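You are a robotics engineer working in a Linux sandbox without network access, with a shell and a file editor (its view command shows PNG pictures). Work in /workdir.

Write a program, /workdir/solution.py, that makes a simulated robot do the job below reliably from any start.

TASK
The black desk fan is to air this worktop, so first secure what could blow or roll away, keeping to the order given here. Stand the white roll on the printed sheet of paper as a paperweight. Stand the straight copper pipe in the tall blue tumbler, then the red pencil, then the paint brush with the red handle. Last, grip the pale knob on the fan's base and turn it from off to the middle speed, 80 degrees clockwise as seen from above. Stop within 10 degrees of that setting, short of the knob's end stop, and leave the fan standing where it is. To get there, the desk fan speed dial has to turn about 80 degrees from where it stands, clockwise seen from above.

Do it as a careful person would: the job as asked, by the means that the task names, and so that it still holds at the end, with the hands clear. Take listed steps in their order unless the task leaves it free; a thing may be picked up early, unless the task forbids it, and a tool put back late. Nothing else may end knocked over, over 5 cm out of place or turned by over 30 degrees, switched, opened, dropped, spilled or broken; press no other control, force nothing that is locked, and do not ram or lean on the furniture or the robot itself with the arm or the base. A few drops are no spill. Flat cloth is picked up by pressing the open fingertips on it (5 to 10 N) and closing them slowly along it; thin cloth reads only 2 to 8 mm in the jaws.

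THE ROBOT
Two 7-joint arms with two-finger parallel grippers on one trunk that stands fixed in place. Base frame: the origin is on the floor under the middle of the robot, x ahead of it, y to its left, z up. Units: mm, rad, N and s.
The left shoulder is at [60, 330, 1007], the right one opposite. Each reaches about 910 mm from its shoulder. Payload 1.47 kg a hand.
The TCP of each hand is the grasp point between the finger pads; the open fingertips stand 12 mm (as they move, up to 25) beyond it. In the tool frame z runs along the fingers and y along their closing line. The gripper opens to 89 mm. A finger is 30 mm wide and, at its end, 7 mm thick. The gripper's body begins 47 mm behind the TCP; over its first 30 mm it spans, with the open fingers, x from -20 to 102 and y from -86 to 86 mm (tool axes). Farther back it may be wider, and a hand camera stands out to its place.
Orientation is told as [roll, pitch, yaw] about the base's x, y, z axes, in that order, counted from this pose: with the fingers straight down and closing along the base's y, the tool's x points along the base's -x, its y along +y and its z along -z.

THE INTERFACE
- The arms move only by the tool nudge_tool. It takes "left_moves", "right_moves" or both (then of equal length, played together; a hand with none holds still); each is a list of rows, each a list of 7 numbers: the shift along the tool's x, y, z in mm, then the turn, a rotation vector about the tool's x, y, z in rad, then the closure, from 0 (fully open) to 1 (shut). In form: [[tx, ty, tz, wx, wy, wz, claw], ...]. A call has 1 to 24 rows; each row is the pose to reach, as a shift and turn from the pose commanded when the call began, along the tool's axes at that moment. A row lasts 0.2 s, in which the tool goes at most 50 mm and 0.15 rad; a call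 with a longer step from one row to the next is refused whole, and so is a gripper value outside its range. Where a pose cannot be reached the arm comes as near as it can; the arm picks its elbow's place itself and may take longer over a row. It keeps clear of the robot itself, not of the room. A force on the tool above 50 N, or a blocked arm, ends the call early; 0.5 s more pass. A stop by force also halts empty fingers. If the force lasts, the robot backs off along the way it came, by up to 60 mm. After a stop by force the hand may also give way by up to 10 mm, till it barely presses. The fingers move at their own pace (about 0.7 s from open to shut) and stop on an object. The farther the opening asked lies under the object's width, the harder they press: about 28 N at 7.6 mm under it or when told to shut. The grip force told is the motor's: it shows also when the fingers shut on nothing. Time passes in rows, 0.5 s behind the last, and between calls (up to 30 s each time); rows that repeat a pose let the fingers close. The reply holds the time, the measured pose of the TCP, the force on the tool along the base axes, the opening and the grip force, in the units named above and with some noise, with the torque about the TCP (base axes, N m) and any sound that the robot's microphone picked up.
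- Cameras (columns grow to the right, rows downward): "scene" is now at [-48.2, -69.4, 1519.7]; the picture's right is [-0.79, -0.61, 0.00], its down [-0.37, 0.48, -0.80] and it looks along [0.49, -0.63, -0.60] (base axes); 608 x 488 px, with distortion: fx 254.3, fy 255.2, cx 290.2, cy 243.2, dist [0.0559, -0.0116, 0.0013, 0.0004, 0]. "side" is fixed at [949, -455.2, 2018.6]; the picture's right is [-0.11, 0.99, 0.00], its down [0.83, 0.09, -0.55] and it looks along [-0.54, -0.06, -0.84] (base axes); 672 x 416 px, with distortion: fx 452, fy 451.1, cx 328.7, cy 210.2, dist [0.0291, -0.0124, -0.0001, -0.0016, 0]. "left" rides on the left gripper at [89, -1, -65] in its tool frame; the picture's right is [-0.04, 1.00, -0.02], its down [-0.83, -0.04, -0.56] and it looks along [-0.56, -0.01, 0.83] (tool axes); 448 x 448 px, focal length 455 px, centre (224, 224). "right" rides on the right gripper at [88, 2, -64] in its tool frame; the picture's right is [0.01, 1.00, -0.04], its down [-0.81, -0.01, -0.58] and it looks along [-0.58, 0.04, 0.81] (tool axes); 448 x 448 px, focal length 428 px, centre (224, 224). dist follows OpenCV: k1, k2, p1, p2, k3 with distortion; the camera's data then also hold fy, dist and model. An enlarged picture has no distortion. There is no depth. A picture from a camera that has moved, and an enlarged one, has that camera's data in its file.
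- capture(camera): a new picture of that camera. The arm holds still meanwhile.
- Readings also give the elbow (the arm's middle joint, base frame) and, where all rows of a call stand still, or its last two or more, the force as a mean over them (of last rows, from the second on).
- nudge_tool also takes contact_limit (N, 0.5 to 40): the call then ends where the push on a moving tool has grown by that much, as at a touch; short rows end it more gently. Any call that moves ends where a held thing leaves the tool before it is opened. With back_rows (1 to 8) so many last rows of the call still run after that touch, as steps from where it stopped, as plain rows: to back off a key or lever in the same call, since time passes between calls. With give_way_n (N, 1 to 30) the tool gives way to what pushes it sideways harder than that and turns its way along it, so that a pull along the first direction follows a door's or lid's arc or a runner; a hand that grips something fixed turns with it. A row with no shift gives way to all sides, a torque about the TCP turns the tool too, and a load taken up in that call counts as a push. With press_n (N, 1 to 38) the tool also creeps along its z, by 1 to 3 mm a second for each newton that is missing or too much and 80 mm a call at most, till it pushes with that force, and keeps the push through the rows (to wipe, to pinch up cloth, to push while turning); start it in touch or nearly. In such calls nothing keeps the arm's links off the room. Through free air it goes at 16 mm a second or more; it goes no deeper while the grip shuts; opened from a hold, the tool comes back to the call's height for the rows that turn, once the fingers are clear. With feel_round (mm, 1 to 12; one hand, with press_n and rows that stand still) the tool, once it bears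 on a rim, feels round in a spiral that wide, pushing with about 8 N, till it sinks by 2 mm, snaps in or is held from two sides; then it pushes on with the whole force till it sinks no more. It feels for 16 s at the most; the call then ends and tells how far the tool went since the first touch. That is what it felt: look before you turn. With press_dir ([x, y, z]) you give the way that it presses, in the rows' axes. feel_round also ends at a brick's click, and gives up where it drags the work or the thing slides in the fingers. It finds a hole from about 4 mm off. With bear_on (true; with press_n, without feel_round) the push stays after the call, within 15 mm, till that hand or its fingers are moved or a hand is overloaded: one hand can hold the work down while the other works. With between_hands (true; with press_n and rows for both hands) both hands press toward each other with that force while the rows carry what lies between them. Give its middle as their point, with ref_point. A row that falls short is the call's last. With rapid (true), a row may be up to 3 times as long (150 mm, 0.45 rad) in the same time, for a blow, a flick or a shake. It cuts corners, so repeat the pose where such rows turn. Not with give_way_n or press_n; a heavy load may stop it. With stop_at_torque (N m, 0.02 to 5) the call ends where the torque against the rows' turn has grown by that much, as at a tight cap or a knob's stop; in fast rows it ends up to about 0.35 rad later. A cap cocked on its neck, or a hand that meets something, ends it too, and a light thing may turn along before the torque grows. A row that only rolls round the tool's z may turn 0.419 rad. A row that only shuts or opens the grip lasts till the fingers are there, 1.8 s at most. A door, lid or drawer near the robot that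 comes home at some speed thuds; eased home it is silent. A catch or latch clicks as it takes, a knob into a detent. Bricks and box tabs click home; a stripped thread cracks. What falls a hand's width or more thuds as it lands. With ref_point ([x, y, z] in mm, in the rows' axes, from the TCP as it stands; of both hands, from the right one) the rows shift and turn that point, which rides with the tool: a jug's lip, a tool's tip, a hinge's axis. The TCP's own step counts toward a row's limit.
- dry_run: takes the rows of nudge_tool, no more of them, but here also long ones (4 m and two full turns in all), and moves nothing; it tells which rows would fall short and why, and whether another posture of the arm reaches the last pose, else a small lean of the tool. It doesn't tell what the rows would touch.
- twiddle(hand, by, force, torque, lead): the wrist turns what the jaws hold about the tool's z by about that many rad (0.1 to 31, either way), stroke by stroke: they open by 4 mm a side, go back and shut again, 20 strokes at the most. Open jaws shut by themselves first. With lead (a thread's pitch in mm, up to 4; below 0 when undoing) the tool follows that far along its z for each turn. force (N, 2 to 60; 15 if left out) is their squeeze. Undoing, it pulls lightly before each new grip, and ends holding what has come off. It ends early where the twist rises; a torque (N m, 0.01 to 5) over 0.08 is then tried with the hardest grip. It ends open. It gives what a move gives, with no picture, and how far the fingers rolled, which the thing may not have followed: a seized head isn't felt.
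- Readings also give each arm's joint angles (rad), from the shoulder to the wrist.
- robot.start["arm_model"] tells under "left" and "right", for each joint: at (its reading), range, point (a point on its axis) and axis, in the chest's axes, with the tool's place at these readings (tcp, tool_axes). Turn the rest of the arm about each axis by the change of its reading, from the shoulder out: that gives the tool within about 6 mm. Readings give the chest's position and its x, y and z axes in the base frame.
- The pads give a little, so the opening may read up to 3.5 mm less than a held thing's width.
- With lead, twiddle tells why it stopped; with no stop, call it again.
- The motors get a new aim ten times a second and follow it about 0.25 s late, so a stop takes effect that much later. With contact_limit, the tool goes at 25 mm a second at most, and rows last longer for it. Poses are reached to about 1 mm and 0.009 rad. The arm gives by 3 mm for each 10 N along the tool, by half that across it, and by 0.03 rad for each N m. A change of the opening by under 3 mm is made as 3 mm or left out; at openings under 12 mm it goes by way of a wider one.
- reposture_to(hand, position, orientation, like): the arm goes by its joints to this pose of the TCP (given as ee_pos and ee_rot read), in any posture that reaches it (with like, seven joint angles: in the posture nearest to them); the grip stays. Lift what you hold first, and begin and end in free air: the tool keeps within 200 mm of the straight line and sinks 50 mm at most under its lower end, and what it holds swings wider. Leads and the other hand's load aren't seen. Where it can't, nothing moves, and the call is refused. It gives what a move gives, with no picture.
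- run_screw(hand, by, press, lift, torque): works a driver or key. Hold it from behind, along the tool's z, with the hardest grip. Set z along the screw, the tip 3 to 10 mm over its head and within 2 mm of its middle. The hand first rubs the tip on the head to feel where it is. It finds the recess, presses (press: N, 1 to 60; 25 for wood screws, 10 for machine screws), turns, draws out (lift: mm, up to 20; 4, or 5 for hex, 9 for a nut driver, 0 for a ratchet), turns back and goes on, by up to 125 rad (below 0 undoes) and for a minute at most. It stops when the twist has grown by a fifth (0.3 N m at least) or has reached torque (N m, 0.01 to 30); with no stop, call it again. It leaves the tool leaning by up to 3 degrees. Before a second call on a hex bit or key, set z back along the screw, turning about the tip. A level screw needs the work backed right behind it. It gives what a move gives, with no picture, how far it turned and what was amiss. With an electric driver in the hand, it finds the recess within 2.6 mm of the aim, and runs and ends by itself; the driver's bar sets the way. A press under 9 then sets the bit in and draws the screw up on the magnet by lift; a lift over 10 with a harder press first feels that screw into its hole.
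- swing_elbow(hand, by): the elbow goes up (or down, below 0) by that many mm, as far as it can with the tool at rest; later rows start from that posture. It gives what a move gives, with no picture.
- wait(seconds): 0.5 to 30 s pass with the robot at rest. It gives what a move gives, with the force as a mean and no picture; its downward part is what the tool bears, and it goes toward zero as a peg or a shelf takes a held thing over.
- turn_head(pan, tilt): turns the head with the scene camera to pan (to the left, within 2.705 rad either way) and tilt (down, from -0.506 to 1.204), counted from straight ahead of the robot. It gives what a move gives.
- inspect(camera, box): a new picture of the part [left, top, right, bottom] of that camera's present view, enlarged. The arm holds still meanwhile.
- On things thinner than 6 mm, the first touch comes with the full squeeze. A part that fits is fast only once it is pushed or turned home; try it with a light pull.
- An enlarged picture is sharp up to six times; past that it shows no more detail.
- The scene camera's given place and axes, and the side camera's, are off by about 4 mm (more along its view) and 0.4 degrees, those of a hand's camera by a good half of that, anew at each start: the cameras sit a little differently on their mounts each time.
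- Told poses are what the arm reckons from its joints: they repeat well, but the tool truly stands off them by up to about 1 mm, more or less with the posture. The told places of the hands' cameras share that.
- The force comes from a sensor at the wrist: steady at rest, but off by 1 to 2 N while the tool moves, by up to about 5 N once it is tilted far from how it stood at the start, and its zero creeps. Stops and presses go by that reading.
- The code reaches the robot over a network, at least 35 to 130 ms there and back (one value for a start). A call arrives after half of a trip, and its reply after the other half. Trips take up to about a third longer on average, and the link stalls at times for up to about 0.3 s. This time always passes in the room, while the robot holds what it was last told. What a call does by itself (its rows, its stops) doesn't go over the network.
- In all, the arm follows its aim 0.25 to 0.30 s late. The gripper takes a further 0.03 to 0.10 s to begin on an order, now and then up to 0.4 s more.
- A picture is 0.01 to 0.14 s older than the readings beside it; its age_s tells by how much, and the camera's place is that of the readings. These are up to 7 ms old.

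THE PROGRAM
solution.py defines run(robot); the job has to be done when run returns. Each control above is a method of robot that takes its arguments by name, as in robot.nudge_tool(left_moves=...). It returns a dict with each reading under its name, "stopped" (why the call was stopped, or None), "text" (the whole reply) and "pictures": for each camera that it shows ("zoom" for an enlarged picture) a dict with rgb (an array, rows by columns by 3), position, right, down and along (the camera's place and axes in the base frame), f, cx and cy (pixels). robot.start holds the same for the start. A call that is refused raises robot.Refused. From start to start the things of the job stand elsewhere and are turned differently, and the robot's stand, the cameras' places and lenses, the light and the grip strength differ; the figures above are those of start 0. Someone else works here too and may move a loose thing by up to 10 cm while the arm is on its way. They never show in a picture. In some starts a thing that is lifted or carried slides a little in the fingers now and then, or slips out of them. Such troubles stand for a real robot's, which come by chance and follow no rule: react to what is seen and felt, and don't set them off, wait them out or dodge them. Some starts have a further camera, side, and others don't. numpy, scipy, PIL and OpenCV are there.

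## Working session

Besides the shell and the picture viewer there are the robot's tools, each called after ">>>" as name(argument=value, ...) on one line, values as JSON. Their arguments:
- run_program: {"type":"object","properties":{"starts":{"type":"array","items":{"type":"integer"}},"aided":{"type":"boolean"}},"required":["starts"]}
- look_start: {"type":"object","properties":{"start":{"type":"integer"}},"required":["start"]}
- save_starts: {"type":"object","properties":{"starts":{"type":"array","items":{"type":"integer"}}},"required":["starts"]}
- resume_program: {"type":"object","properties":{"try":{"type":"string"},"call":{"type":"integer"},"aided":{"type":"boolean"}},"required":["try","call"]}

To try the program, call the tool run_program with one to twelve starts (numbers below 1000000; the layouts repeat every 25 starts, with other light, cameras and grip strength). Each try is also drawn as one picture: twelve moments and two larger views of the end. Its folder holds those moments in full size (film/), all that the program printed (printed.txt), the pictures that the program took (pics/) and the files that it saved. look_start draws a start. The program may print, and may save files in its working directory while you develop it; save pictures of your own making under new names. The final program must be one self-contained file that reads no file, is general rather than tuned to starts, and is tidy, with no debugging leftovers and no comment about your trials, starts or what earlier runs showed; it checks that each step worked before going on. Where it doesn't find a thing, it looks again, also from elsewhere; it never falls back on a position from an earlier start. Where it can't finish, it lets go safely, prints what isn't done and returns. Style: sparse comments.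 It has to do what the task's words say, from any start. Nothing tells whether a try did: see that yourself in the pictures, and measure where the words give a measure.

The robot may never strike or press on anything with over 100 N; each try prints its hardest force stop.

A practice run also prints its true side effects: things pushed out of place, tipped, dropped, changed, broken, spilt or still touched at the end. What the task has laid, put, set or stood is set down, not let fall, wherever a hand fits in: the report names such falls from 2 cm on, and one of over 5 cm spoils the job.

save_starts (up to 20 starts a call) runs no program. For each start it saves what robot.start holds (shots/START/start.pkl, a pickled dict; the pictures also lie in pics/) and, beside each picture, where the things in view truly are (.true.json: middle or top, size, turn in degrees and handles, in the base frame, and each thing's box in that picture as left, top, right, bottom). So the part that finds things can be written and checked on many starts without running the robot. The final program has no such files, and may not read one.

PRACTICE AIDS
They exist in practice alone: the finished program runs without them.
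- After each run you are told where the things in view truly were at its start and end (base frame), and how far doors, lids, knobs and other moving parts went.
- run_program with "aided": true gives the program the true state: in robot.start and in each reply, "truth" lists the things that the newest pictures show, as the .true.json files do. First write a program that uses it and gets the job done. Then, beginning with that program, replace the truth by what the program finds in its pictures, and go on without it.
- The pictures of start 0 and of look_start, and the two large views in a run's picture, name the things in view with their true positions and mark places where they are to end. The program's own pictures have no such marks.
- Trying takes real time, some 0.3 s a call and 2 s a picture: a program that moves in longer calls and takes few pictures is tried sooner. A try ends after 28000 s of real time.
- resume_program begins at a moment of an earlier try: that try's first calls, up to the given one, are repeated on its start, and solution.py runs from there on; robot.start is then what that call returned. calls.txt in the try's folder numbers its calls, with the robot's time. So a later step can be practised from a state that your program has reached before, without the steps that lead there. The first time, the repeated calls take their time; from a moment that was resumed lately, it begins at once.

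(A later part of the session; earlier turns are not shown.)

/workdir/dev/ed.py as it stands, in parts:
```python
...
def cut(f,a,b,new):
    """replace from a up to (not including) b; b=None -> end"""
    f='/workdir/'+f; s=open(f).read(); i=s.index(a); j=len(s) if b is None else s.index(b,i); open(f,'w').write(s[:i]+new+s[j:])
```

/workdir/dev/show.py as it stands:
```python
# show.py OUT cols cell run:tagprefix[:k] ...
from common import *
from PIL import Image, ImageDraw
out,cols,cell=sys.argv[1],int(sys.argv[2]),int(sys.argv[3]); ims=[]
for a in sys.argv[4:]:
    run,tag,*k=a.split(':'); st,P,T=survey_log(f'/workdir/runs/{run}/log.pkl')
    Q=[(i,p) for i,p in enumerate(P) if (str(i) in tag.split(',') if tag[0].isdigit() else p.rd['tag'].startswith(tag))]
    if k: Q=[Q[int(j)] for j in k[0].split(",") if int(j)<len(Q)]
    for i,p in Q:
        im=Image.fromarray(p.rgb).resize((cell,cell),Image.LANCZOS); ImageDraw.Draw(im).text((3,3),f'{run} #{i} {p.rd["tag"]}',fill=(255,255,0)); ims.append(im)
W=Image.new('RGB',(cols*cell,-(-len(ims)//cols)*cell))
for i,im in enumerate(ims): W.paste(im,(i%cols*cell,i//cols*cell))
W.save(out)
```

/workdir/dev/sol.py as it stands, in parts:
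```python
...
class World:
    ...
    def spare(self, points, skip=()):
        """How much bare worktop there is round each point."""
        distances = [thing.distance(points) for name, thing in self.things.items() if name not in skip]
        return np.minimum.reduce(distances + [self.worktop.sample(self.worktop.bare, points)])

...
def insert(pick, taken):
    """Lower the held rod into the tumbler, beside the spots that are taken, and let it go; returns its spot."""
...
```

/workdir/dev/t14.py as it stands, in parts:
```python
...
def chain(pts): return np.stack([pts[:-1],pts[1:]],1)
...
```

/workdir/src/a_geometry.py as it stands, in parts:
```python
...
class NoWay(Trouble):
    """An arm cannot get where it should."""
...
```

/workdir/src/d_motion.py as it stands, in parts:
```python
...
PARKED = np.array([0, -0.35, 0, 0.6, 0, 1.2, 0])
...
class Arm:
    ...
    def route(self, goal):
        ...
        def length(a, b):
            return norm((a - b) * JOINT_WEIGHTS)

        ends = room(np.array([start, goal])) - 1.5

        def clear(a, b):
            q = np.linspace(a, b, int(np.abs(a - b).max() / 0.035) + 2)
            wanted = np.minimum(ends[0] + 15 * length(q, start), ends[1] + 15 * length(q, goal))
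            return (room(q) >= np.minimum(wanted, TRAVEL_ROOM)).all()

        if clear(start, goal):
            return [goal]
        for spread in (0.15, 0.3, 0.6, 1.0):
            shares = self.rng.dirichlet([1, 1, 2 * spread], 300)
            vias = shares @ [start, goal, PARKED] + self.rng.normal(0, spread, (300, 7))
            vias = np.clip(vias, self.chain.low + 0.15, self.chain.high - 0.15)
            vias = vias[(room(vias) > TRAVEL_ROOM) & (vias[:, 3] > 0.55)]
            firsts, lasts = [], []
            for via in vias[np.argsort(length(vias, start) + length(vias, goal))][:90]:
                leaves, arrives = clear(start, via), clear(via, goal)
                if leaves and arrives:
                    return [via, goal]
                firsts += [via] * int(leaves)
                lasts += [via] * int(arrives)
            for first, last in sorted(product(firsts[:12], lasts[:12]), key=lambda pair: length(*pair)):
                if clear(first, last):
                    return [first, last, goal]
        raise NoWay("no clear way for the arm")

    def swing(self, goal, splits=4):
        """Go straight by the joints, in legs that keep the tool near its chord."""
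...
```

```bash
cd /workdir && grep -v '^  [0-9]' runs/016_start208/log.txt | cut -c1-200; ls runs/016_start213; cat runs/016_start213/printed.txt
```

```text
== free_hands []  cpu0
   PIC 0 left  survey_triple
   PIC 1 left  survey_triple
   PIC 2 left  survey_triple
   PIC 3 left  survey_triple
   PIC 4 left  survey_triple
   PIC 5 left  survey_triple
   PIC 6 left  survey_triple
   PIC 7 left  survey_triple
   PIC 8 left  survey_triple
   PIC 9 left  survey_triple
   PIC 10 left  survey_triple
   PIC 11 left  survey_triple
== survey [] 892.5 roll [769.4 850.2 892.5] yaw 0 [71.7 71.7 97.6]  | sheet [776.  517.1 892.5] yaw 164 [216.4 153.6   0.5]  | tumbler [541.5 831.2 892.5] yaw 0 [ 76.9  76.9 182.1]  | pipe [672.5 634.
== feel_level [] 897.2215928820415 cpu0
== free_hands []  cpu0
   PIC 12 left sheet find  el70 [0.3, 4.8, 5.3]
   PIC 13 left sheet calibrate  el45 [0.4]
== calibrate [] left [ 1.8 -3.9] cpu0
== find ['sheet'] [778.2 519.1 897.2] yaw 164 [215.8 152.2   0.5]  cpu1
   PIC 14 left roll find  el58 [0.1, 0.8, 3.4]
== find ['roll'] [768.4 847.4 897.2] yaw 0 [72.1 72.1 97.5]  cpu1
== plan_pick [] left tilt 60 u along 0 skew 0.0 cost 1.1  cpu1
   PIC 15 left  grasp
== share roll 1.0
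== grasp []  cpu0
== set_down []  cpu0
   PIC 16 left roll find  el58 [0.8, 3.5, 3.7]
== find ['roll'] [775.6 519.3 897.2] yaw 0 [72.  72.  97.3]  cpu2
   PIC 17 left sheet find  el45 [0.5, 4.7, 5.2]
== find ['sheet'] [766.8 522.1 897.2] yaw 164 [192.1 152.2   0.5]  cpu1
== free_hands []  cpu0
   PIC 18 left tumbler find  el88 [0.2]
== find ['tumbler'] [540.5 831.1 897.2] yaw 0 [ 75.4  75.4 185.8]  cpu1
   PIC 19 left pipe find  el75 [0.2]
== find ['pipe'] [674.9 634.3 897.2] yaw -169 [124.3  13.3  14. ]  cpu1
== plan_pick [] left tilt 30 u along 47 skew 0.0 cost 4.2  cpu1
   PIC 20 left  grasp
== share pipe 1.0
== grasp []  cpu0
   PIC 21 left  insert
== share tumbler 1.0
== insert [] [ 2.7 15.6 75.8] cpu1
   PIC 22 left tumbler find  el88 [0.2]
== find ['tumbler'] [540.4 830.9 897.2] yaw 0 [ 75.4  75.4 185.9]  cpu1
== differ [0.59, 1.15]
== free_hands []  cpu0
   PIC 23 left tumbler find  el88 [0.2]
== find ['tumbler'] [540.6 830.9 897.2] yaw 0 [ 75.4  75.4 186. ]  cpu1
   PIC 24 left pencil find  el75 [0.4, 5.6]
== find ['pencil'] [476.7 868.5 897.2] yaw -93 [133.3  15.3   7. ]  cpu1
== plan_pick [] left tilt 60 u along 51 skew -0.9 cost 4.9  cpu9
   PIC 25 left  grasp
== share pencil 1.0
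!! grasp [] Trouble the jaws did not close on the pencil as they should
TROUBLE Trouble the jaws did not close on the pencil as they should
== free_hands []  cpu0
   PIC 26 left tumbler find  el88 [0.2]
== find ['tumbler'] [540.6 831.2 897.2] yaw 0 [ 75.4  75.4 186. ]  cpu2
   PIC 27 left pencil find  el75 [0.4, 5.4]
== find ['pencil'] [483.9 874.8 897.2] yaw 92 [133.6  15.4   7. ]  cpu1
!! plan_pick [] Trouble no arm can take the pencil to its place
TROUBLE Trouble no arm can take the pencil to its place
== free_hands []  cpu0
   PIC 28 left tumbler find  el88 [0.2]
== find ['tumbler'] [540.3 831.2 897.2] yaw 0 [ 75.5  75.5 186.1]  cpu1
   PIC 29 left pencil find  el75 [0.4, 5.5]
== find ['pencil'] [484.  874.8 897.2] yaw 92 [134.   15.3   7. ]  cpu1
== plan_pick [] left tilt 60 u along 51 skew -0.9 cost 8.9 RELAY cpu11
   PIC 30 left  grasp
== share pencil 1.0
!! grasp [] Trouble the jaws did not close on the pencil as they should
TROUBLE Trouble the jaws did not close on the pencil as they should
== free_hands []  cpu0
   PIC 31 left tumbler find  el88 [0.2]
== find ['tumbler'] [540.2 831.2 897.2] yaw 0 [ 75.6  75.6 186.4]  cpu1
   PIC 32 left pencil find  el75 [0.4, 5.4]
== find ['pencil'] [468.3 876.1 897.2] yaw -115 [133.8  14.5   7. ]  cpu1
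== plan_pick [] left tilt 30 u along 51 skew 0.0 cost 4.2  cpu2
   PIC 33 left  grasp
== share pencil 1.0
== grasp []  cpu0
   PIC 34 left  insert
== share tumbler 0.9
== insert [] [14.4 -6.7 86.4] cpu1
   PIC 35 left tumbler find  el88 [0.2]
== find ['tumbler'] [540.5 831.1 897.2] yaw 0 [ 75.5  75.5 186.3]  cpu1
== differ [0.07, 0.52]
== free_hands []  cpu0
   PIC 36 left tumbler find  el88 [0.2]
== find ['tumbler'] [540.5 831.1 897.2] yaw 0 [ 75.5  75.5 186.3]  cpu1
   PIC 37 left brush find  el75 [0.1]
== find ['brush'] [742.7 739.  897.2] yaw 4 [224.6  51.7  17. ]  cpu1
== plan_pick [] left tilt 15 u along -67 skew 0.0 cost 1.8  cpu3
   PIC 38 left  grasp
== share brush 1.0
== grasp []  cpu0
   REFUSED insert>swing reposture_to was refused: it found no way there; nothing moved
   PIC 39 left  insert
== share tumbler 1.0
== insert [] [-5.6 -3.9 26.3] cpu1
   PIC 40 left tumbler find  el88 [1.1]
   PIC 41 left tumbler find  el62 [0.3, 9.1]
== find ['tumbler'] [539.9 831.3 897.2] yaw 0 [ 75.3  75.3 181.9]  cpu2
== differ [0.5, 0.95]
== free_hands []  cpu0
   PIC 42 right knob find  el40 [0.5]
   PIC 43 right knob calibrate  el40 [0.5]
== calibrate [] right [1.1 0.3] cpu1
== find ['knob'] [540.  193.1 932.5] yaw -157 [31.2 31.2 25.3]  cpu3
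   PIC 44 right knob find  el40 [0.5]
== find ['knob'] [540.  194.2 932.8] yaw -159 [31.5 31.5 25.5]  cpu1
== stroke [] 80.0 -> 79.8 cpu2
   PIC 45 right knob find  el40 [0.4]
== find ['knob'] [539.2 193.1 932.6] yaw 121 [31.3 31.3 25.4]  cpu1
   PIC 46 right knob find  el40 [0.4]
== find ['knob'] [539.6 194.6 932.5] yaw 123 [31.2 31.2 25.3]  cpu1
== free_hands []  cpu0
calls.txt
film
film.png
log.pkl
log.txt
pics
printed.txt
solution.py
Stopped because the knob is nowhere to be seen. Not done: turn the knob to the middle speed.
```

```bash
cd /workdir/dev && python3 show.py ../pics/k213.png 4 380 016_start213:36,37,38,39,53,54,40,41
```

```text
(no output)
```

View /workdir/pics/k213.png

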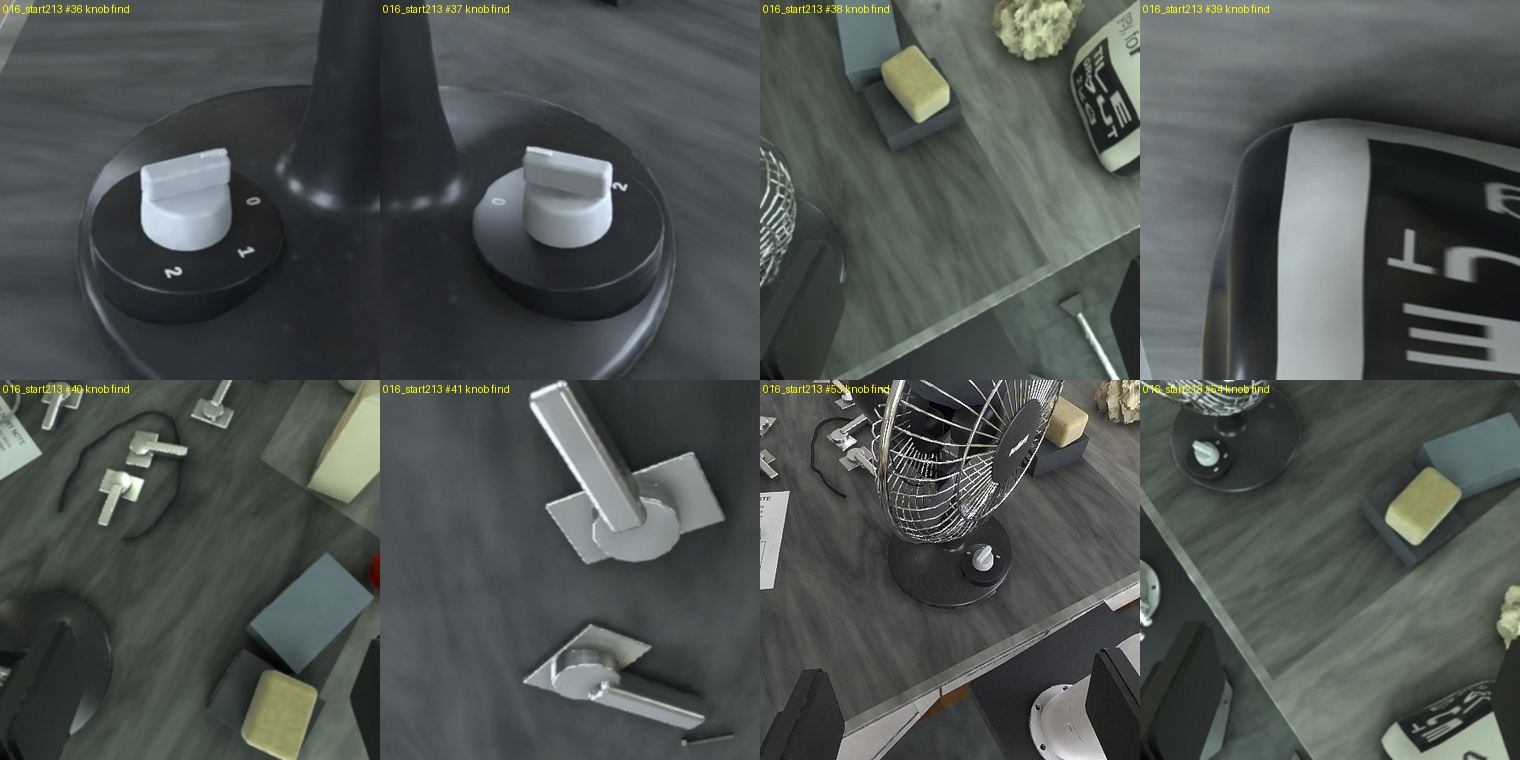

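```bash
cd /workdir && sed -n 205,262p runs/016_start213/log.txt | cut -c1-170; grep -n -B12 -A3 'jaws did not close' runs/016_start208/log.txt | cut -c1-170 | head -60
```

```text
== find ['tumbler'] [ 431.1 -663.8  858.3] yaw 0 [ 68.7  68.7 169.3]  cpu1
== differ [0.65, 1.34]
== free_hands []  cpu0
  156 t303.8 repos r ridge_bearing>find>face>swing [  56.  -840.4 1080.3] F [0.3 0.  0.2] M [-0.01, 0.03, 0.01] g 88.9  
  157 t306.8 repos r ridge_bearing>find>face>swing>swing [ -10.9 -792.6 1014.9] F [0.2 0.  0. ] M [0.03, 0.01, 0.02] g 88.9  
  158 t309.1 repos r ridge_bearing>find>face>swing>swing [ -40.4 -759.2 1050.6] F [-0.1  0.   0.1] M [0.05, -0.01, 0.03] g 88.9  
  159 t310.9 repos r ridge_bearing>find>face>swing [ -49.2 -587.2  965.9] F [-0.6 -0.2  0.1] M [0.05, -0.01, 0.05] g 88.9  
   PIC 36 right knob find  el40 [0.4]
== find ['knob'] [  76.9 -577.3  892. ] yaw 111 [29.8 29.8 24.1]  cpu9
  161 t319.6 repos r ridge_bearing>find>face>swing [ -44.5 -398.3 1489.5] F [ 0.2 -0.2  0.3] M [0.03, -0.01, -0.02] g 88.9  
  162 t321.5 repos r ridge_bearing>find>face>swing [ 330.8 -546.8 1180.7] F [-0.2 -0.2  0. ] M [0.03, -0.03, 0.02] g 88.9  
  163 t325.5 repos r ridge_bearing>find>face>swing [ 167.8 -489.6  965.3] F [ 0.3 -0.4  0.7] M [0.06, -0.07, -0.1] g 88.9  
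   PIC 37 right knob find  el40 [0.8]
== find ['knob'] [  74.4 -578.9  891.3] yaw 112 [29.2 29.2 23.7]  cpu5
  165 t331.7 nudge r stroke>approach_knob>jaws [ 167.9 -489.5  965.3] F [ 0.2 -0.4  0.6] M [0.05, -0.06, -0.08] g 48.8  
  166 t339.2 repos r stroke>approach_knob>swing>swing [ 529.  -584.9 1190.1] F [-0.2 -0.3  0. ] M [0.05, -0.03, 0.05] g 48.8  
  167 t342.1 repos r stroke>approach_knob>swing>swing [ 310.6 -661.3 1720.9] F [ 0.2 -0.1  0.5] M [0.08, 0.03, 0.01] g 48.8  
  168 t344.0 repos r stroke>approach_knob>swing>swing [ -38.1 -965.5 1298.5] F [ 0.1 -0.8  0.7] M [0.12, 0.01, -0.01] g 48.8  
  169 t346.2 repos r stroke>approach_knob>swing>swing [-373.6 -558.5 1149.4] F [ 0.3 -0.5  0.6] M [0.05, -0.05, -0.07] g 48.8  
  170 t348.0 repos r stroke>approach_knob>swing [  32.6 -553.4  959.3] F [-0.3  0.1  0. ] M [0.02, -0.04, 0.02] g 48.8  
  171 t351.1 nudge r stroke>feel [  68.5 -573.1  920.9] F [-0.6  0.1  0.4] M [0.05, -0.01, 0.04] g 48.8  
  172 t352.7 nudge r stroke>jaws [  68.2 -572.9  920.9] F [-2.2  2.9  0.3] M [0.06, -0.01, 0.08] g 29.2  
  173 t355.1 nudge r stroke [  71.3 -569.8  920.8] F [-2.6  3.4  0.6] M [0.14, -0.03, 0.03] g 29.2  
  174 t356.5 nudge r stroke>jaws [  72.1 -570.5  921.1] F [-0.2  0.   0.4] M [0.06, -0.01, 0.03] g 49.1  
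  175 t358.0 nudge r stroke [  48.7 -536.6  959.3] F [ 0.  -0.2  0.1] M [0.04, -0.01, 0.03] g 49.1  
== stroke [] 80.0 -> 26.8 cpu8
  176 t362.4 repos r stroke>approach_knob>swing [   2.9 -519.9  933.2] F [0.  0.1 0.2] M [0.05, -0.01, 0.02] g 49.1  
  177 t364.0 repos r stroke>approach_knob>swing [   7.9 -508.8 1001.8] F [-0.3  0.1  0. ] M [0.04, -0.02, 0.03] g 49.1  
  178 t366.2 repos r stroke>approach_knob>swing [  48.9 -545.6  967.7] F [-0.3  0.   0.4] M [0.06, -0.03, 0.05] g 49.1  
  179 t369.2 nudge r stroke>feel [  71.5 -573.   922.3] F [-0.5  0.2  0.4] M [0.02, -0.04, 0.05] g 49.1  
  180 t370.9 nudge r stroke>jaws [  72.  -572.5  922.4] F [1.6 1.6 1. ] M [0.08, -0.06, 0.08] g 29.6  
  181 t373.1 nudge r stroke [  74.7 -570.8  922.1] F [0.4 5.1 1.1] M [0.17, -0.12, 0.03] g 29.6  
  182 t375.4 nudge r stroke>jaws [  74.7 -570.8  922.1] F [-0.4 -0.2  0.5] M [0.06, -0.04, 0.06] g 49.1  click
  183 t376.9 nudge r stroke [  65.7 -537.2  967.1] F [-0.2  0.   0.2] M [0.04, -0.03, 0.03] g 49.1  
== stroke [] 53.2 -> 26.4 cpu3
  184 t379.4 repos r stroke>approach_knob>swing [ -39.7 -554.5  971.5] F [-0.2  0.   0.6] M [0.07, -0.03, 0.04] g 49.1  
  185 t380.7 repos r stroke>approach_knob>swing [  48.8 -546.1  967.2] F [-0.3  0.   0.4] M [0.05, -0.02, 0.03] g 49.1  
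  186 t383.8 nudge r stroke>feel [  71.9 -572.2  922.6] F [-0.5  0.1  0.4] M [0.04, -0.04, 0.05] g 49.1  
  187 t385.4 nudge r stroke>jaws [  71.6 -572.2  922.9] F [-0.1  0.1  0.2] M [-0.04, -0.07, 0.05] g 29.6  
  188 t387.7 nudge r stroke [  74.6 -570.6  922.5] F [-0.1  3.8  1.7] M [0.02, -0.17, 0.08] g 29.6  
  189 t389.1 nudge r stroke>jaws [  74.2 -571.2  922.7] F [-0.2 -0.2  0.5] M [0.07, -0.02, 0.03] g 49.1  
  190 t390.6 nudge r stroke [  65.9 -536.8  968.8] F [-0.5 -0.2  0.6] M [0.07, -0.05, 0.06] g 49.1  
== stroke [] 26.8 -> 26.8 cpu1
  191 t392.6 nudge r ridge_bearing>find>face>jaws [  66.4 -537.   968.3] F [-0.5  0.2  0.2] M [0.01, -0.07, 0.07] g 88.9  
  192 t424.1 repos r ridge_bearing>find>face>swing [-109.7 -518.9 1026.4] F [ 0.  -0.3  0.3] M [0.07, -0.02, 0.01] g 88.9  
  193 t425.9 repos r ridge_bearing>find>face>swing>swing [-179.1 -610.4 1334.8] F [-0.1 -0.7  0.6] M [0.06, -0.03, -0.05] g 88.9  
  194 t427.6 repos r ridge_bearing>find>face>swing>swing [-246.7 -457.  1466.6] F [ 0.1 -0.7  0.6] M [0.03, -0.07, -0.11] g 88.9  
  195 t430.3 repos r ridge_bearing>find>face>swing [ -97.  -483.3 1250.3] F [-0.2 -0.4  0.6] M [0.07, -0.07, 0.0] g 88.9  
   PIC 38 right knob find wide el75 [1.1]
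  197 t434.8 repos r ridge_bearing>find>face>swing [-284.8 -538.6 1014.4] F [-0.1  0.   0.3] M [0.01, -0.02, 0.02] g 88.9  
   PIC 39 right knob find  el40 [inf]
  199 t437.5 repos r ridge_bearing>find>face>swing [ -87.4 -732.8 1250.9] F [-0.4 -0.3  0.5] M [0.08, -0.02, 0.06] g 88.9  
   PIC 40 right knob find wide el75 [1.3]
  201 t441.8 repos r ridge_bearing>find>face>swing [ 317.2 -903.9 1014.6] F [-0.5 -0.2  0.2] M [0.04, -0.09, 0.04] g 88.9  
   PIC 41 right knob find  el40 [inf]
  203 t445.4 repos r ridge_bearing>find>face>swing [ 288.3 -616.  1249.8] F [-0.2 -0.4 -0.2] M [0.1, -0.03, 0.02] g 88.9  
   PIC 42 right knob find wide el75 [1.1]
  205 t449.9 repos r ridge_bearing>find>face>swing [ 380.7 -332.7 1010.1] F [-0.1 -0.2  0.3] M [0.03, -0.02, 0.01] g 88.9  
112-  85 t157.0 nudge l take>grasp>jaws [ 371.8  861.6 1123. ] F [-1.6 -0.7  1.6] M [0.08, 0.01, 0.07] g 58.4  
113-  86 t158.6 repos l take>grasp>swing [ 391.3  874.1 1089.1] F [-2.6 -0.8  2.5] M [-0.07, 0.12, -0.07] g 58.4  
114-  87 t160.3 repos l take>grasp>swing [412.6 771.6 999.9] F [-3.1 -0.3  2.3] M [-0.15, 0.02, -0.23] g 58.4  
115-   PIC 25 left  grasp
116-== share pencil 1.0
117-  89 t161.9 nudge l take>grasp>move [465.2 812.  963.7] F [-3.  -0.1  2.3] M [-0.16, 0.02, -0.24] g 58.4  
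118-  90 t164.1 nudge l take>grasp>lower>feel [464.7 810.7 925.3] F [-3.  -0.3  2.6] M [-0.15, 0.06, -0.22] g 58.4  
119-  91 t166.4 nudge l take>grasp>lower>feel [464.7 810.7 920.6] F [-2.7 -0.1  3.2] M [-0.17, 0.05, -0.22] g 58.4 STOP stopped in row 8 (left hand): the force on the too
120-  92 t167.2 nudge l take>grasp>move [464.3 810.8 923.6] F [-3.  -0.3  2.6] M [-0.16, 0.06, -0.22] g 58.4  
121-  93 t169.1 nudge l take>grasp>jaws [464.1 811.  923.3] F [-3.  -0.3  2.4] M [-0.15, 0.04, -0.23] g 0.0  
122-  94 t170.9 nudge l take>grasp>jaws [464.1 811.  923.3] F [-2.9 -0.3  2.4] M [-0.15, 0.05, -0.22] g 58.4  
123-  95 t172.1 nudge l take>grasp>leaving_by [465.3 811.  962.9] F [-2.9  0.   2.3] M [-0.16, 0.03, -0.24] g 58.0  
124:!! grasp [] Trouble the jaws did not close on the pencil as they should
125:TROUBLE Trouble the jaws did not close on the pencil as they should
126-== free_hands []  cpu0
127-  96 t173.9 nudge l look_inside>find>face>jaws [465.3 811.2 963.1] F [-2.8 -0.2  2.4] M [-0.16, 0.05, -0.22] g 88.8  
128-  97 t176.5 repos l look_inside>find>face>swing [ 165.   919.8 1000.2] F [-2.5  0.7  1.9] M [-0.26, -0.07, -0.34] g 88.8  
--
145-== plan_pick [] left tilt 60 u along 51 skew -0.9 cost 8.9 RELAY cpu11
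146-  107 t215.9 nudge l take>grasp>jaws [ 381.5  864.  1122.6] F [-1.8 -1.1  1.3] M [0.11, -0.05, 0.11] g 58.9  
147-  108 t218.0 repos l take>grasp>swing [ 424.4  875.4 1000.4] F [-2.9 -0.3  2.3] M [-0.16, 0.03, -0.23] g 58.9  
148-   PIC 30 left  grasp
149-== share pencil 1.0
150-  110 t219.6 nudge l take>grasp>move [474.5 918.  962.5] F [-3.1 -0.1  3. ] M [-0.22, 0.05, -0.28] g 58.9  
151-  111 t221.8 nudge l take>grasp>lower>feel [474.1 917.6 925.4] F [-2.9 -0.2  2.8] M [-0.19, 0.05, -0.25] g 58.9  
152-  112 t224.3 nudge l take>grasp>lower>feel [473.8 918.4 920.3] F [-2.8  0.   2.9] M [-0.15, 0.0, -0.25] g 58.9 STOP stopped in row 9 (left hand): the force on the too
153-  113 t225.3 nudge l take>grasp>move [473.9 918.4 923.2] F [-2.6  0.   2.3] M [-0.17, 0.04, -0.25] g 58.9  
154-  114 t226.9 nudge l take>grasp>jaws [473.8 919.5 928.5] F [-3.   0.2  7.7] M [-0.13, 0.0, -0.24] g 0.0  
155-  115 t228.9 nudge l take>grasp>jaws [473.7 919.3 928.3] F [-2.5 -0.3  2.4] M [-0.16, 0.06, -0.21] g 58.9  
156-  116 t230.2 nudge l take>grasp>leaving_by [474.4 917.1 957. ] F [-2.8  0.   2.3] M [-0.19, 0.03, -0.27] g 58.9  
157:!! grasp [] Trouble the jaws did not close on the pencil as they should
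158:TROUBLE Trouble the jaws did not close on the pencil as they should
159-== free_hands []  cpu0
160-  117 t231.7 nudge l look_inside>find>face>jaws [474.3 917.1 957.1] F [-2.8  0.   2.3] M [-0.18, 0.03, -0.26] g 88.8  
161-  118 t234.2 repos l look_inside>find>face>swing [ 469.4  952.2 1157. ] F [-3.1 -1.2  2.3] M [-0.02, 0.06, -0.04] g 88.8  
```

```bash
cd /workdir && grep -h 'click' runs/*/log.txt | cut -c1-200; grep -h 'stroke' runs/015_start201/log.txt | cut -c1-170; python3 - <<'E'
import json,glob
f=glob.glob('shots/13/**/*.true.json',recursive=True)
for x in f[:4]:
    d=json.load(open(x))
    T=d if isinstance(d,list) else d.get('things',d)
    for t in T:
        if 'fan' in t['name']: print(x,json.dumps(t)[:900])
E
cat dev/common.py dev/t8.py dev/fake.py
```

```text
  187 t377.0 nudge r stroke [531.8 195.5 962.1] F [-2.3 -2.8  0.6] M [-0.18, 0.0, 0.01] g 30.8  click
  182 t375.4 nudge r stroke>jaws [  74.7 -570.8  922.1] F [-0.4 -0.2  0.5] M [0.06, -0.04, 0.06] g 49.1  click
  158 t284.1 nudge r knob>stroke>approach>go>jaws [ 791.6  -62.  1045.9] F [-0.3 -1.1 -1. ] M [0.17, -0.05, 0.0] g 51.9  
  159 t285.8 repos r knob>stroke>approach>go>travel>swing [ 827.9  -44.3 1056.8] F [ 0.2 -1.1 -0.3] M [0.07, -0.03, 0.09] g 51.9  
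  160 t287.8 repos r knob>stroke>approach>go>travel>swing [ 782.3   23.8 1019.8] F [ 0.2 -1.  -0.4] M [0.11, -0.04, 0.09] g 51.9  
  161 t291.4 nudge r knob>stroke>feel [808.3  63.3 993.7] F [ 0.1 -1.2 -0.1] M [0.07, -0.01, 0.1] g 51.9  
  162 t293.1 nudge r knob>stroke>jaws [807.7  64.3 993.8] F [-1.8  0.2 -0.3] M [0.1, -0.03, 0.16] g 32.3  
  163 t294.9 nudge r knob>stroke [806.8  64.7 993.7] F [-1.1  1.7 -0.1] M [0.05, 0.0, 0.14] g 32.3  
  164 t296.8 nudge r knob>stroke [805.8  65.6 993.6] F [-0.1 -0.7  0. ] M [0.09, -0.02, 0.14] g 32.3  
  165 t298.6 nudge r knob>stroke [804.8  66.7 993.4] F [ 0.  -0.7  0.3] M [0.03, 0.03, 0.08] g 32.3  
  166 t301.2 nudge r knob>stroke [803.9  68.  993.6] F [-0.4 -0.7 -1.4] M [0.01, 0.07, 0.07] g 32.3  
  167 t303.5 nudge r knob>stroke>jaws [804.4  67.9 994.9] F [ 0.4 -0.8  0.4] M [0.02, 0.06, 0.14] g 52.4  
  168 t304.9 nudge r knob>stroke [ 759.    50.5 1017.1] F [ 0.7 -0.6  0.1] M [0.02, 0.04, 0.11] g 52.4  
== stroke []  cpu1
shots/13/pics/000_side.true.json {"name": "desk fan speed dial", "centre": [76.0, -578.0, 903.0], "handles": [[76.0, -578.0, 901.0]], "moves": "turns", "axis": [0.0, 0.0, -1.0], "pivot": [76.0, -578.0, 892.0], "now": 0.0, "shut_open": [0.0, 120.0], "box": [328, 317, 339, 329]}
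shots/13/pics/000_side.true.json {"name": "desk fan vanes", "centre": [86.0, -603.0, 1108.0], "moves": "turns", "axis": [0.37, -0.93, 0.0], "pivot": [95.0, -627.0, 1108.0], "now": 0.0, "shut_open": [0.0, 180.0], "box": [336, 246, 355, 337]}
shots/13/pics/000_side.true.json {"name": "desk fan", "centre": [101.0, -640.0, 1046.0], "size": [253.0, 208.0, 377.0], "yaw": -159.0, "tilt": 0, "foot_top_z": [858.0, 1235.0], "handles": [[99.0, -635.0, 988.0]], "box": [319, 235, 410, 366]}
shots/13/pics/000_scene.true.json {"name": "desk fan speed dial", "centre": [76.0, -578.0, 903.0], "handles": [[76.0, -578.0, 901.0]], "moves": "turns", "axis": [0.0, 0.0, -1.0], "pivot": [76.0, -578.0, 892.0], "now": 0.0, "shut_open": [0.0, 120.0], "box": [352, 324, 362, 329]}
shots/13/pics/000_scene.true.json {"name": "desk fan vanes", "centre": [86.0, -603.0, 1108.0], "moves": "turns", "axis": [0.37, -0.93, 0.0], "pivot": [95.0, -627.0, 1108.0], "now": 0.0, "shut_open": [0.0, 180.0], "box": [335, 230, 412, 261]}
shots/13/pics/000_scene.true.json {"name": "desk fan", "centre": [101.0, -640.0, 1046.0], "size": [253.0, 208.0, 377.0], "yaw": -159.0, "tilt": 0, "foot_top_z": [858.0, 1235.0], "handles": [[99.0, -635.0, 988.0]], "box": [320, 226, 414, 344]}
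shots/13/pics/000_right.true.json {"name": "desk fan speed dial", "centre": [76.0, -578.0, 903.0], "handles": [[76.0, -578.0, 901.0]], "moves": "turns", "axis": [0.0, 0.0, -1.0], "pivot": [76.0, -578.0, 892.0], "now": 0.0, "shut_open": [0.0, 120.0], "box": [282, 0, 295, 13]}
shots/13/pics/000_right.true.json {"name": "desk fan vanes", "centre": [86.0, -603.0, 1108.0], "moves": "turns", "axis": [0.37, -0.93, 0.0], "pivot": [95.0, -627.0, 1108.0], "now": 0.0, "shut_open": [0.0, 180.0], "box": [211, 0, 326, 232]}
shots/13/pics/000_right.true.json {"name": "desk fan", "centre": [101.0, -640.0, 1046.0], "size": [253.0, 208.0, 377.0], "yaw": -159.0, "tilt": 0, "foot_top_z": [858.0, 1235.0], "handles": [[99.0, -635.0, 988.0]], "box": [16, 0, 392, 260]}
shots/13/pics/000_left.true.json {"name": "desk fan speed dial", "centre": [76.0, -578.0, 903.0], "handles": [[76.0, -578.0, 901.0]], "moves": "turns", "axis": [0.0, 0.0, -1.0], "pivot": [76.0, -578.0, 892.0], "now": 0.0, "shut_open": [0.0, 120.0]}
shots/13/pics/000_left.true.json {"name": "desk fan vanes", "centre": [86.0, -603.0, 1108.0], "moves": "turns", "axis": [0.37, -0.93, 0.0], "pivot": [95.0, -627.0, 1108.0], "now": 0.0, "shut_open": [0.0, 180.0]}
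shots/13/pics/000_left.true.json {"name": "desk fan", "centre": [101.0, -640.0, 1046.0], "size": [253.0, 208.0, 377.0], "yaw": -159.0, "tilt": 0, "foot_top_z": [858.0, 1235.0], "handles": [[99.0, -635.0, 988.0]]}
import sys,pickle,json,glob,os,time; sys.path.insert(0,'/workdir/dev')
import numpy as np
np.set_printoptions(precision=2,suppress=True,linewidth=170)
def shot(s):
    d=pickle.load(open(f'/workdir/shots/{s}/start.pkl','rb')); T={}
    for f in glob.glob(f'/workdir/shots/{s}/pics/*.true.json'):
        for t in json.load(open(f))['things']: T[t['name']]=t
    return d,T
SHOTS=sorted(int(s) for s in os.listdir('/workdir/shots'))
NAMES={'roll':'masking film roll','sheet':'delivery note','pipe':'copper pipe offcut','tumbler':'tall tumbler','pencil':'carpenters pencil','brush':'paint brush','knob':'desk fan speed dial'}
def survey_log(path):
    import sol
    st,L=pickle.load(open(path,'rb'))[:2]; P=[]; T={t['name']:t for t in st.get('truth',[])}
    for side,rd,data,hid in L:
        p=sol.Picture(data); p.hidden=hid; p.side=side; p.rd=rd; P.append(p)
        T.update({t['name']:t for t in rd.get('truth',[])})
    return st,P,T
def true_things(T):
    import sol
    z=T['tall tumbler']['foot_top_z'][0] if 'tall tumbler' in T else T['paint brush']['foot_top_z'][0]; out={}
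    for k,n in NAMES.items():
        if n not in T: continue
        t=T[n]; c=np.array([*t['centre'][:2],z])
        if k=='sheet':
            C=np.array(t['own_corners']); e=C[2]-C[1]; size=[sol.norm(e),sol.norm(C[1]-C[0]),0.5]; yaw=sol.bearing(e)
        elif k=='knob':
            s=(t['centre'][2]-z)/47; c[2]=t['pivot'][2]; size=[29*s,29*s,22*s]; yaw=0
        else: size=t['size']; yaw=np.radians(t['yaw'])+(np.pi if k=='brush' else 0)
        out[k]=sol.Thing(k,sol.pose_of(c,sol.turn(sol.UP*yaw)),np.array(size,float))
    return z,out
from fake import *
def true_world(T):
    z,th=true_things(T); w=World([np.array([60,y,1007.]) for y in(330,-330)]); w.level=z
    k=th.pop('knob'); v=T.get('desk fan vanes')
    sh=th['sheet']; 
    yaw=bearing(-np.array(v['axis'])) if v else bearing(-sh.pose[:3,0]*np.sign(sh.pose[:3,0]@sh.foot))
    th['fan']=Thing('fan',None,np.full(3,th['tumbler'].size[2]/180*400)).at([*k.foot[:2],z],yaw)
    pts=np.array([t.foot+90*heading(a) for t in th.values() for a in np.arange(6.)])
    hull=cv2.convexHull(pts[:,:2].astype(np.float32))
    g=np.array([[x,y,z] for x in np.arange(pts[:,0].min(),pts[:,0].max(),7) for y in np.arange(pts[:,1].min(),pts[:,1].max(),7) if cv2.pointPolygonTest(hull,(x,y),False)>0])
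    w.worktop=Worktop(z,g,np.ones(len(g),bool)); w.things=th; th['knob']=knob_of(th['fan'])
    return w,k
if __name__=='__main__':
  for s in map(int,sys.argv[1:]):
    d,T=shot(s); w,k=true_world(T)
    r=Fake(d); r.q={k:PARKED.copy() for k in SIDES}; body=Body(r); body.world.__dict__.update(w.__dict__); body.readings.update(r.state())
    out=[]; t=time.time()
    for n in ('roll','pipe','pencil','brush'):
        try:
            p=plan_pick(body,w.things[n]); G=p.grip.pose
            tilt=np.degrees(np.arccos(-G[2,2]))*(1 if n=='roll' else -np.sign(G[0,2]*G[0,3]+1e-9) if n!='brush' else np.sign(G[0,2]))
            fall=seat_for(p.arm,w.things[n],p.grip).end[2]-5 if n in RODS else 0
            out.append(f"{n}:{p.arm.side[0]} t{tilt:.0f}{'u' if G[2,0]>0 else 'd'} f{fall:.0f} c{p.cost:.1f}{' RELAY' if p.relay is not None else ''}{' SKEW' if p.grip.skew else ''}")
        except Trouble as e: out.append(n+':FAIL')
        if n=='roll': w.things[n]=w.things[n].at(w.things['sheet'].foot,0.)
        else: del w.things[n]
    print(s,' | '.join(out),round(time.time()-t),flush=True)
from common import *
import sol
from sol import *
class Fake:
    class Refused(Exception): pass
    def __init__(s,d):
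        s.start=d; s.C={k:Chain(d,k) for k in SIDES}; s.q={k:np.array(d[k+'_joint angles']) for k in SIDES}; s.gap={k:88.7 for k in SIDES}; s.n=0; s.way=[]
        s.cam={k:np.linalg.inv(s.C[k].pose(s.q[k]))@pose_of(d['pictures'][k]['position'],np.c_[d['pictures'][k]['right'],d['pictures'][k]['down'],d['pictures'][k]['along']]) for k in SIDES}
    def state(s):
        r={'stopped':None}; s.n+=1
        for k in SIDES:
            T=s.C[k].pose(s.q[k]); r[k+'_ee_pos']=T[:3,3]; r[k+'_ee_rot']=Rotation.from_matrix(T[:3,:3]@FINGERS_DOWN).as_euler('xyz'); r[k+'_joint angles']=s.q[k]; r[k+'_finger_gap']=s.gap[k]
        return r
    def reposture_to(s,hand,position,orientation,like): s.way.append((hand,s.q[hand],np.array(like))); s.q[hand]=np.array(like); return s.state()
    def capture(s,camera):
        T=s.C[camera].pose(s.q[camera])@s.cam[camera]
        return {'stopped':None,'pictures':{camera:dict(s.start['pictures'][camera],position=T[:3,3],right=T[:3,0],down=T[:3,1],along=T[:3,2])}}
```

```bash
cd /workdir && cat dev/ed.py dev/cache.py dev/par.sh
python3 - <<'E'
import sys; sys.path.insert(0,'dev')
from ed import *
cut('src/d_motion.py','        if clear(start, goal):\n            return [goal]','        raise NoWay("no clear way for the arm")','''        def extend(paths, via):
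            nearest = np.argmin([length(path[-1], via) for path in paths])
            for k in sorted({0, nearest}):
                if clear(paths[k][-1], via):
                    paths.append(paths[k] + [via])
                    return True
            return False

        if clear(start, goal):
            return [goal]
        out, back = [[start]], [[goal]]
        for spread in (0.15, 0.3, 0.6, 0.2, 1.0, 0.4):
            shares = self.rng.dirichlet([0.7, 0.7, 2 * spread], 300)
            vias = shares @ [start, goal, PARKED] + self.rng.normal(0, spread, (300, 7))
            vias = np.clip(vias, self.chain.low + 0.15, self.chain.high - 0.15)
            vias = vias[(spare(vias) >= 0) & (vias[:, 3] > 0.55)]
            for via in vias[np.argsort(length(vias, start) + length(vias, goal))][:90]:
                if extend(out, via) & extend(back, via):
                    path, legs = out[-1] + back[-1][-2::-1], [0]
                    while legs[-1] < len(path) - 1:
                        legs.append(next(k for k in reversed(range(len(path))) if k == legs[-1] + 1 or clear(path[legs[-1]], path[k])))
                    return [path[k] for k in legs[1:]]
''')
E
sed -n '/def route/,/def swing/p' src/d_motion.py
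```

```text
def sub(f,a,b,n=1):
    f='/workdir/'+f; s=open(f).read(); assert a in s,(f,a); open(f,'w').write(s.replace(a,b) if n==0 else s.replace(a,b,n))
def cut(f,a,b,new):
    """replace from a up to (not including) b; b=None -> end"""
    f='/workdir/'+f; s=open(f).read(); i=s.index(a); j=len(s) if b is None else s.index(b,i); open(f,'w').write(s[:i]+new+s[j:])
# world of a logged run (cached), with per-picture truth
from common import *
from sol import *
def logged(run):
    st,P,T=survey_log(f'/workdir/runs/{run}/log.pkl'); c=f'/tmp/w_{run}.pkl'
    if os.path.exists(c): w=pickle.load(open(c,'rb'))
    else:
        w=World([Chain(st,k).shoulder for k in SIDES]); chart(w,[P[k:k+3] for k in range(0,12,3)]); pickle.dump(w,open(c,'wb'))
    TT={t['name']:t for t in st.get('truth',[])}; grey={}
    for i,p in enumerate(P):
        TT.update({t['name']:t for t in p.rd.get('truth',[])}); p.T=dict(TT)
        if i>=11: w.level,p.th=true_things(TT)[0] if i==11 else w.level,true_things(TT)[1]
        p.grey=grey.get(p.side,np.full(3,85,np.float32)); p.balance(w); grey[p.side]=p.grey; p.tag=p.rd['tag']
    return w,P
RUNS=sorted(os.path.basename(r) for r in glob.glob('/workdir/runs/010_*'))
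#!/bin/bash
# par.sh script args... : split args over two processes
export OMP_NUM_THREADS=1 OPENBLAS_NUM_THREADS=1; s=$1; shift; n=$((($#+1)/2))
python3 $s "${@:1:$n}" > /tmp/a.txt 2>&1 & python3 $s "${@:$((n+1))}" > /tmp/b.txt 2>&1; wait; cat /tmp/a.txt /tmp/b.txt | sed 's/np.float64//g'
    def route(self, goal):
        """Postures that lead to the goal on clear straight ways of the joints."""
        start = self.q

        def room(q):
            free = self.room(q, self.gap, self.load, other_q=None)
            if self.world.level is None:
                return free
            low = np.array([[0, 0, 10, 30.0]]) if self.load is None else self.load.balls()
            centres, radii = self.chain.balls(q, np.r_[hand_balls(self.gap, self.camera), low])
            return np.minimum(free, (centres[..., 2] - radii)[:, 7:].min(1) - self.world.level)

        def length(a, b):
            return norm((a - b) * JOINT_WEIGHTS)

        ends = room(np.array([start, goal])) - 1.5

        def clear(a, b):
            q = np.linspace(a, b, int(np.abs(a - b).max() / 0.035) + 2)
            wanted = np.minimum(ends[0] + 15 * length(q, start), ends[1] + 15 * length(q, goal))
            return (room(q) >= np.minimum(wanted, TRAVEL_ROOM)).all()

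        def extend(paths, via):
            nearest = np.argmin([length(path[-1], via) for path in paths])
            for k in sorted({0, nearest}):
                if clear(paths[k][-1], via):
                    paths.append(paths[k] + [via])
                    return True
            return False

        if clear(start, goal):
            return [goal]
        out, back = [[start]], [[goal]]
        for spread in (0.15, 0.3, 0.6, 0.2, 1.0, 0.4):
            shares = self.rng.dirichlet([0.7, 0.7, 2 * spread], 300)
            vias = shares @ [start, goal, PARKED] + self.rng.normal(0, spread, (300, 7))
            vias = np.clip(vias, self.chain.low + 0.15, self.chain.high - 0.15)
            vias = vias[(spare(vias) >= 0) & (vias[:, 3] > 0.55)]
            for via in vias[np.argsort(length(vias, start) + length(vias, goal))][:90]:
                if extend(out, via) & extend(back, via):
                    path, legs = out[-1] + back[-1][-2::-1], [0]
                    while legs[-1] < len(path) - 1:
                        legs.append(next(k for k in reversed(range(len(path))) if k == legs[-1] + 1 or clear(path[legs[-1]], path[k])))
                    return [path[k] for k in legs[1:]]
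        raise NoWay("no clear way for the arm")

    def swing(self, goal, splits=4):
```

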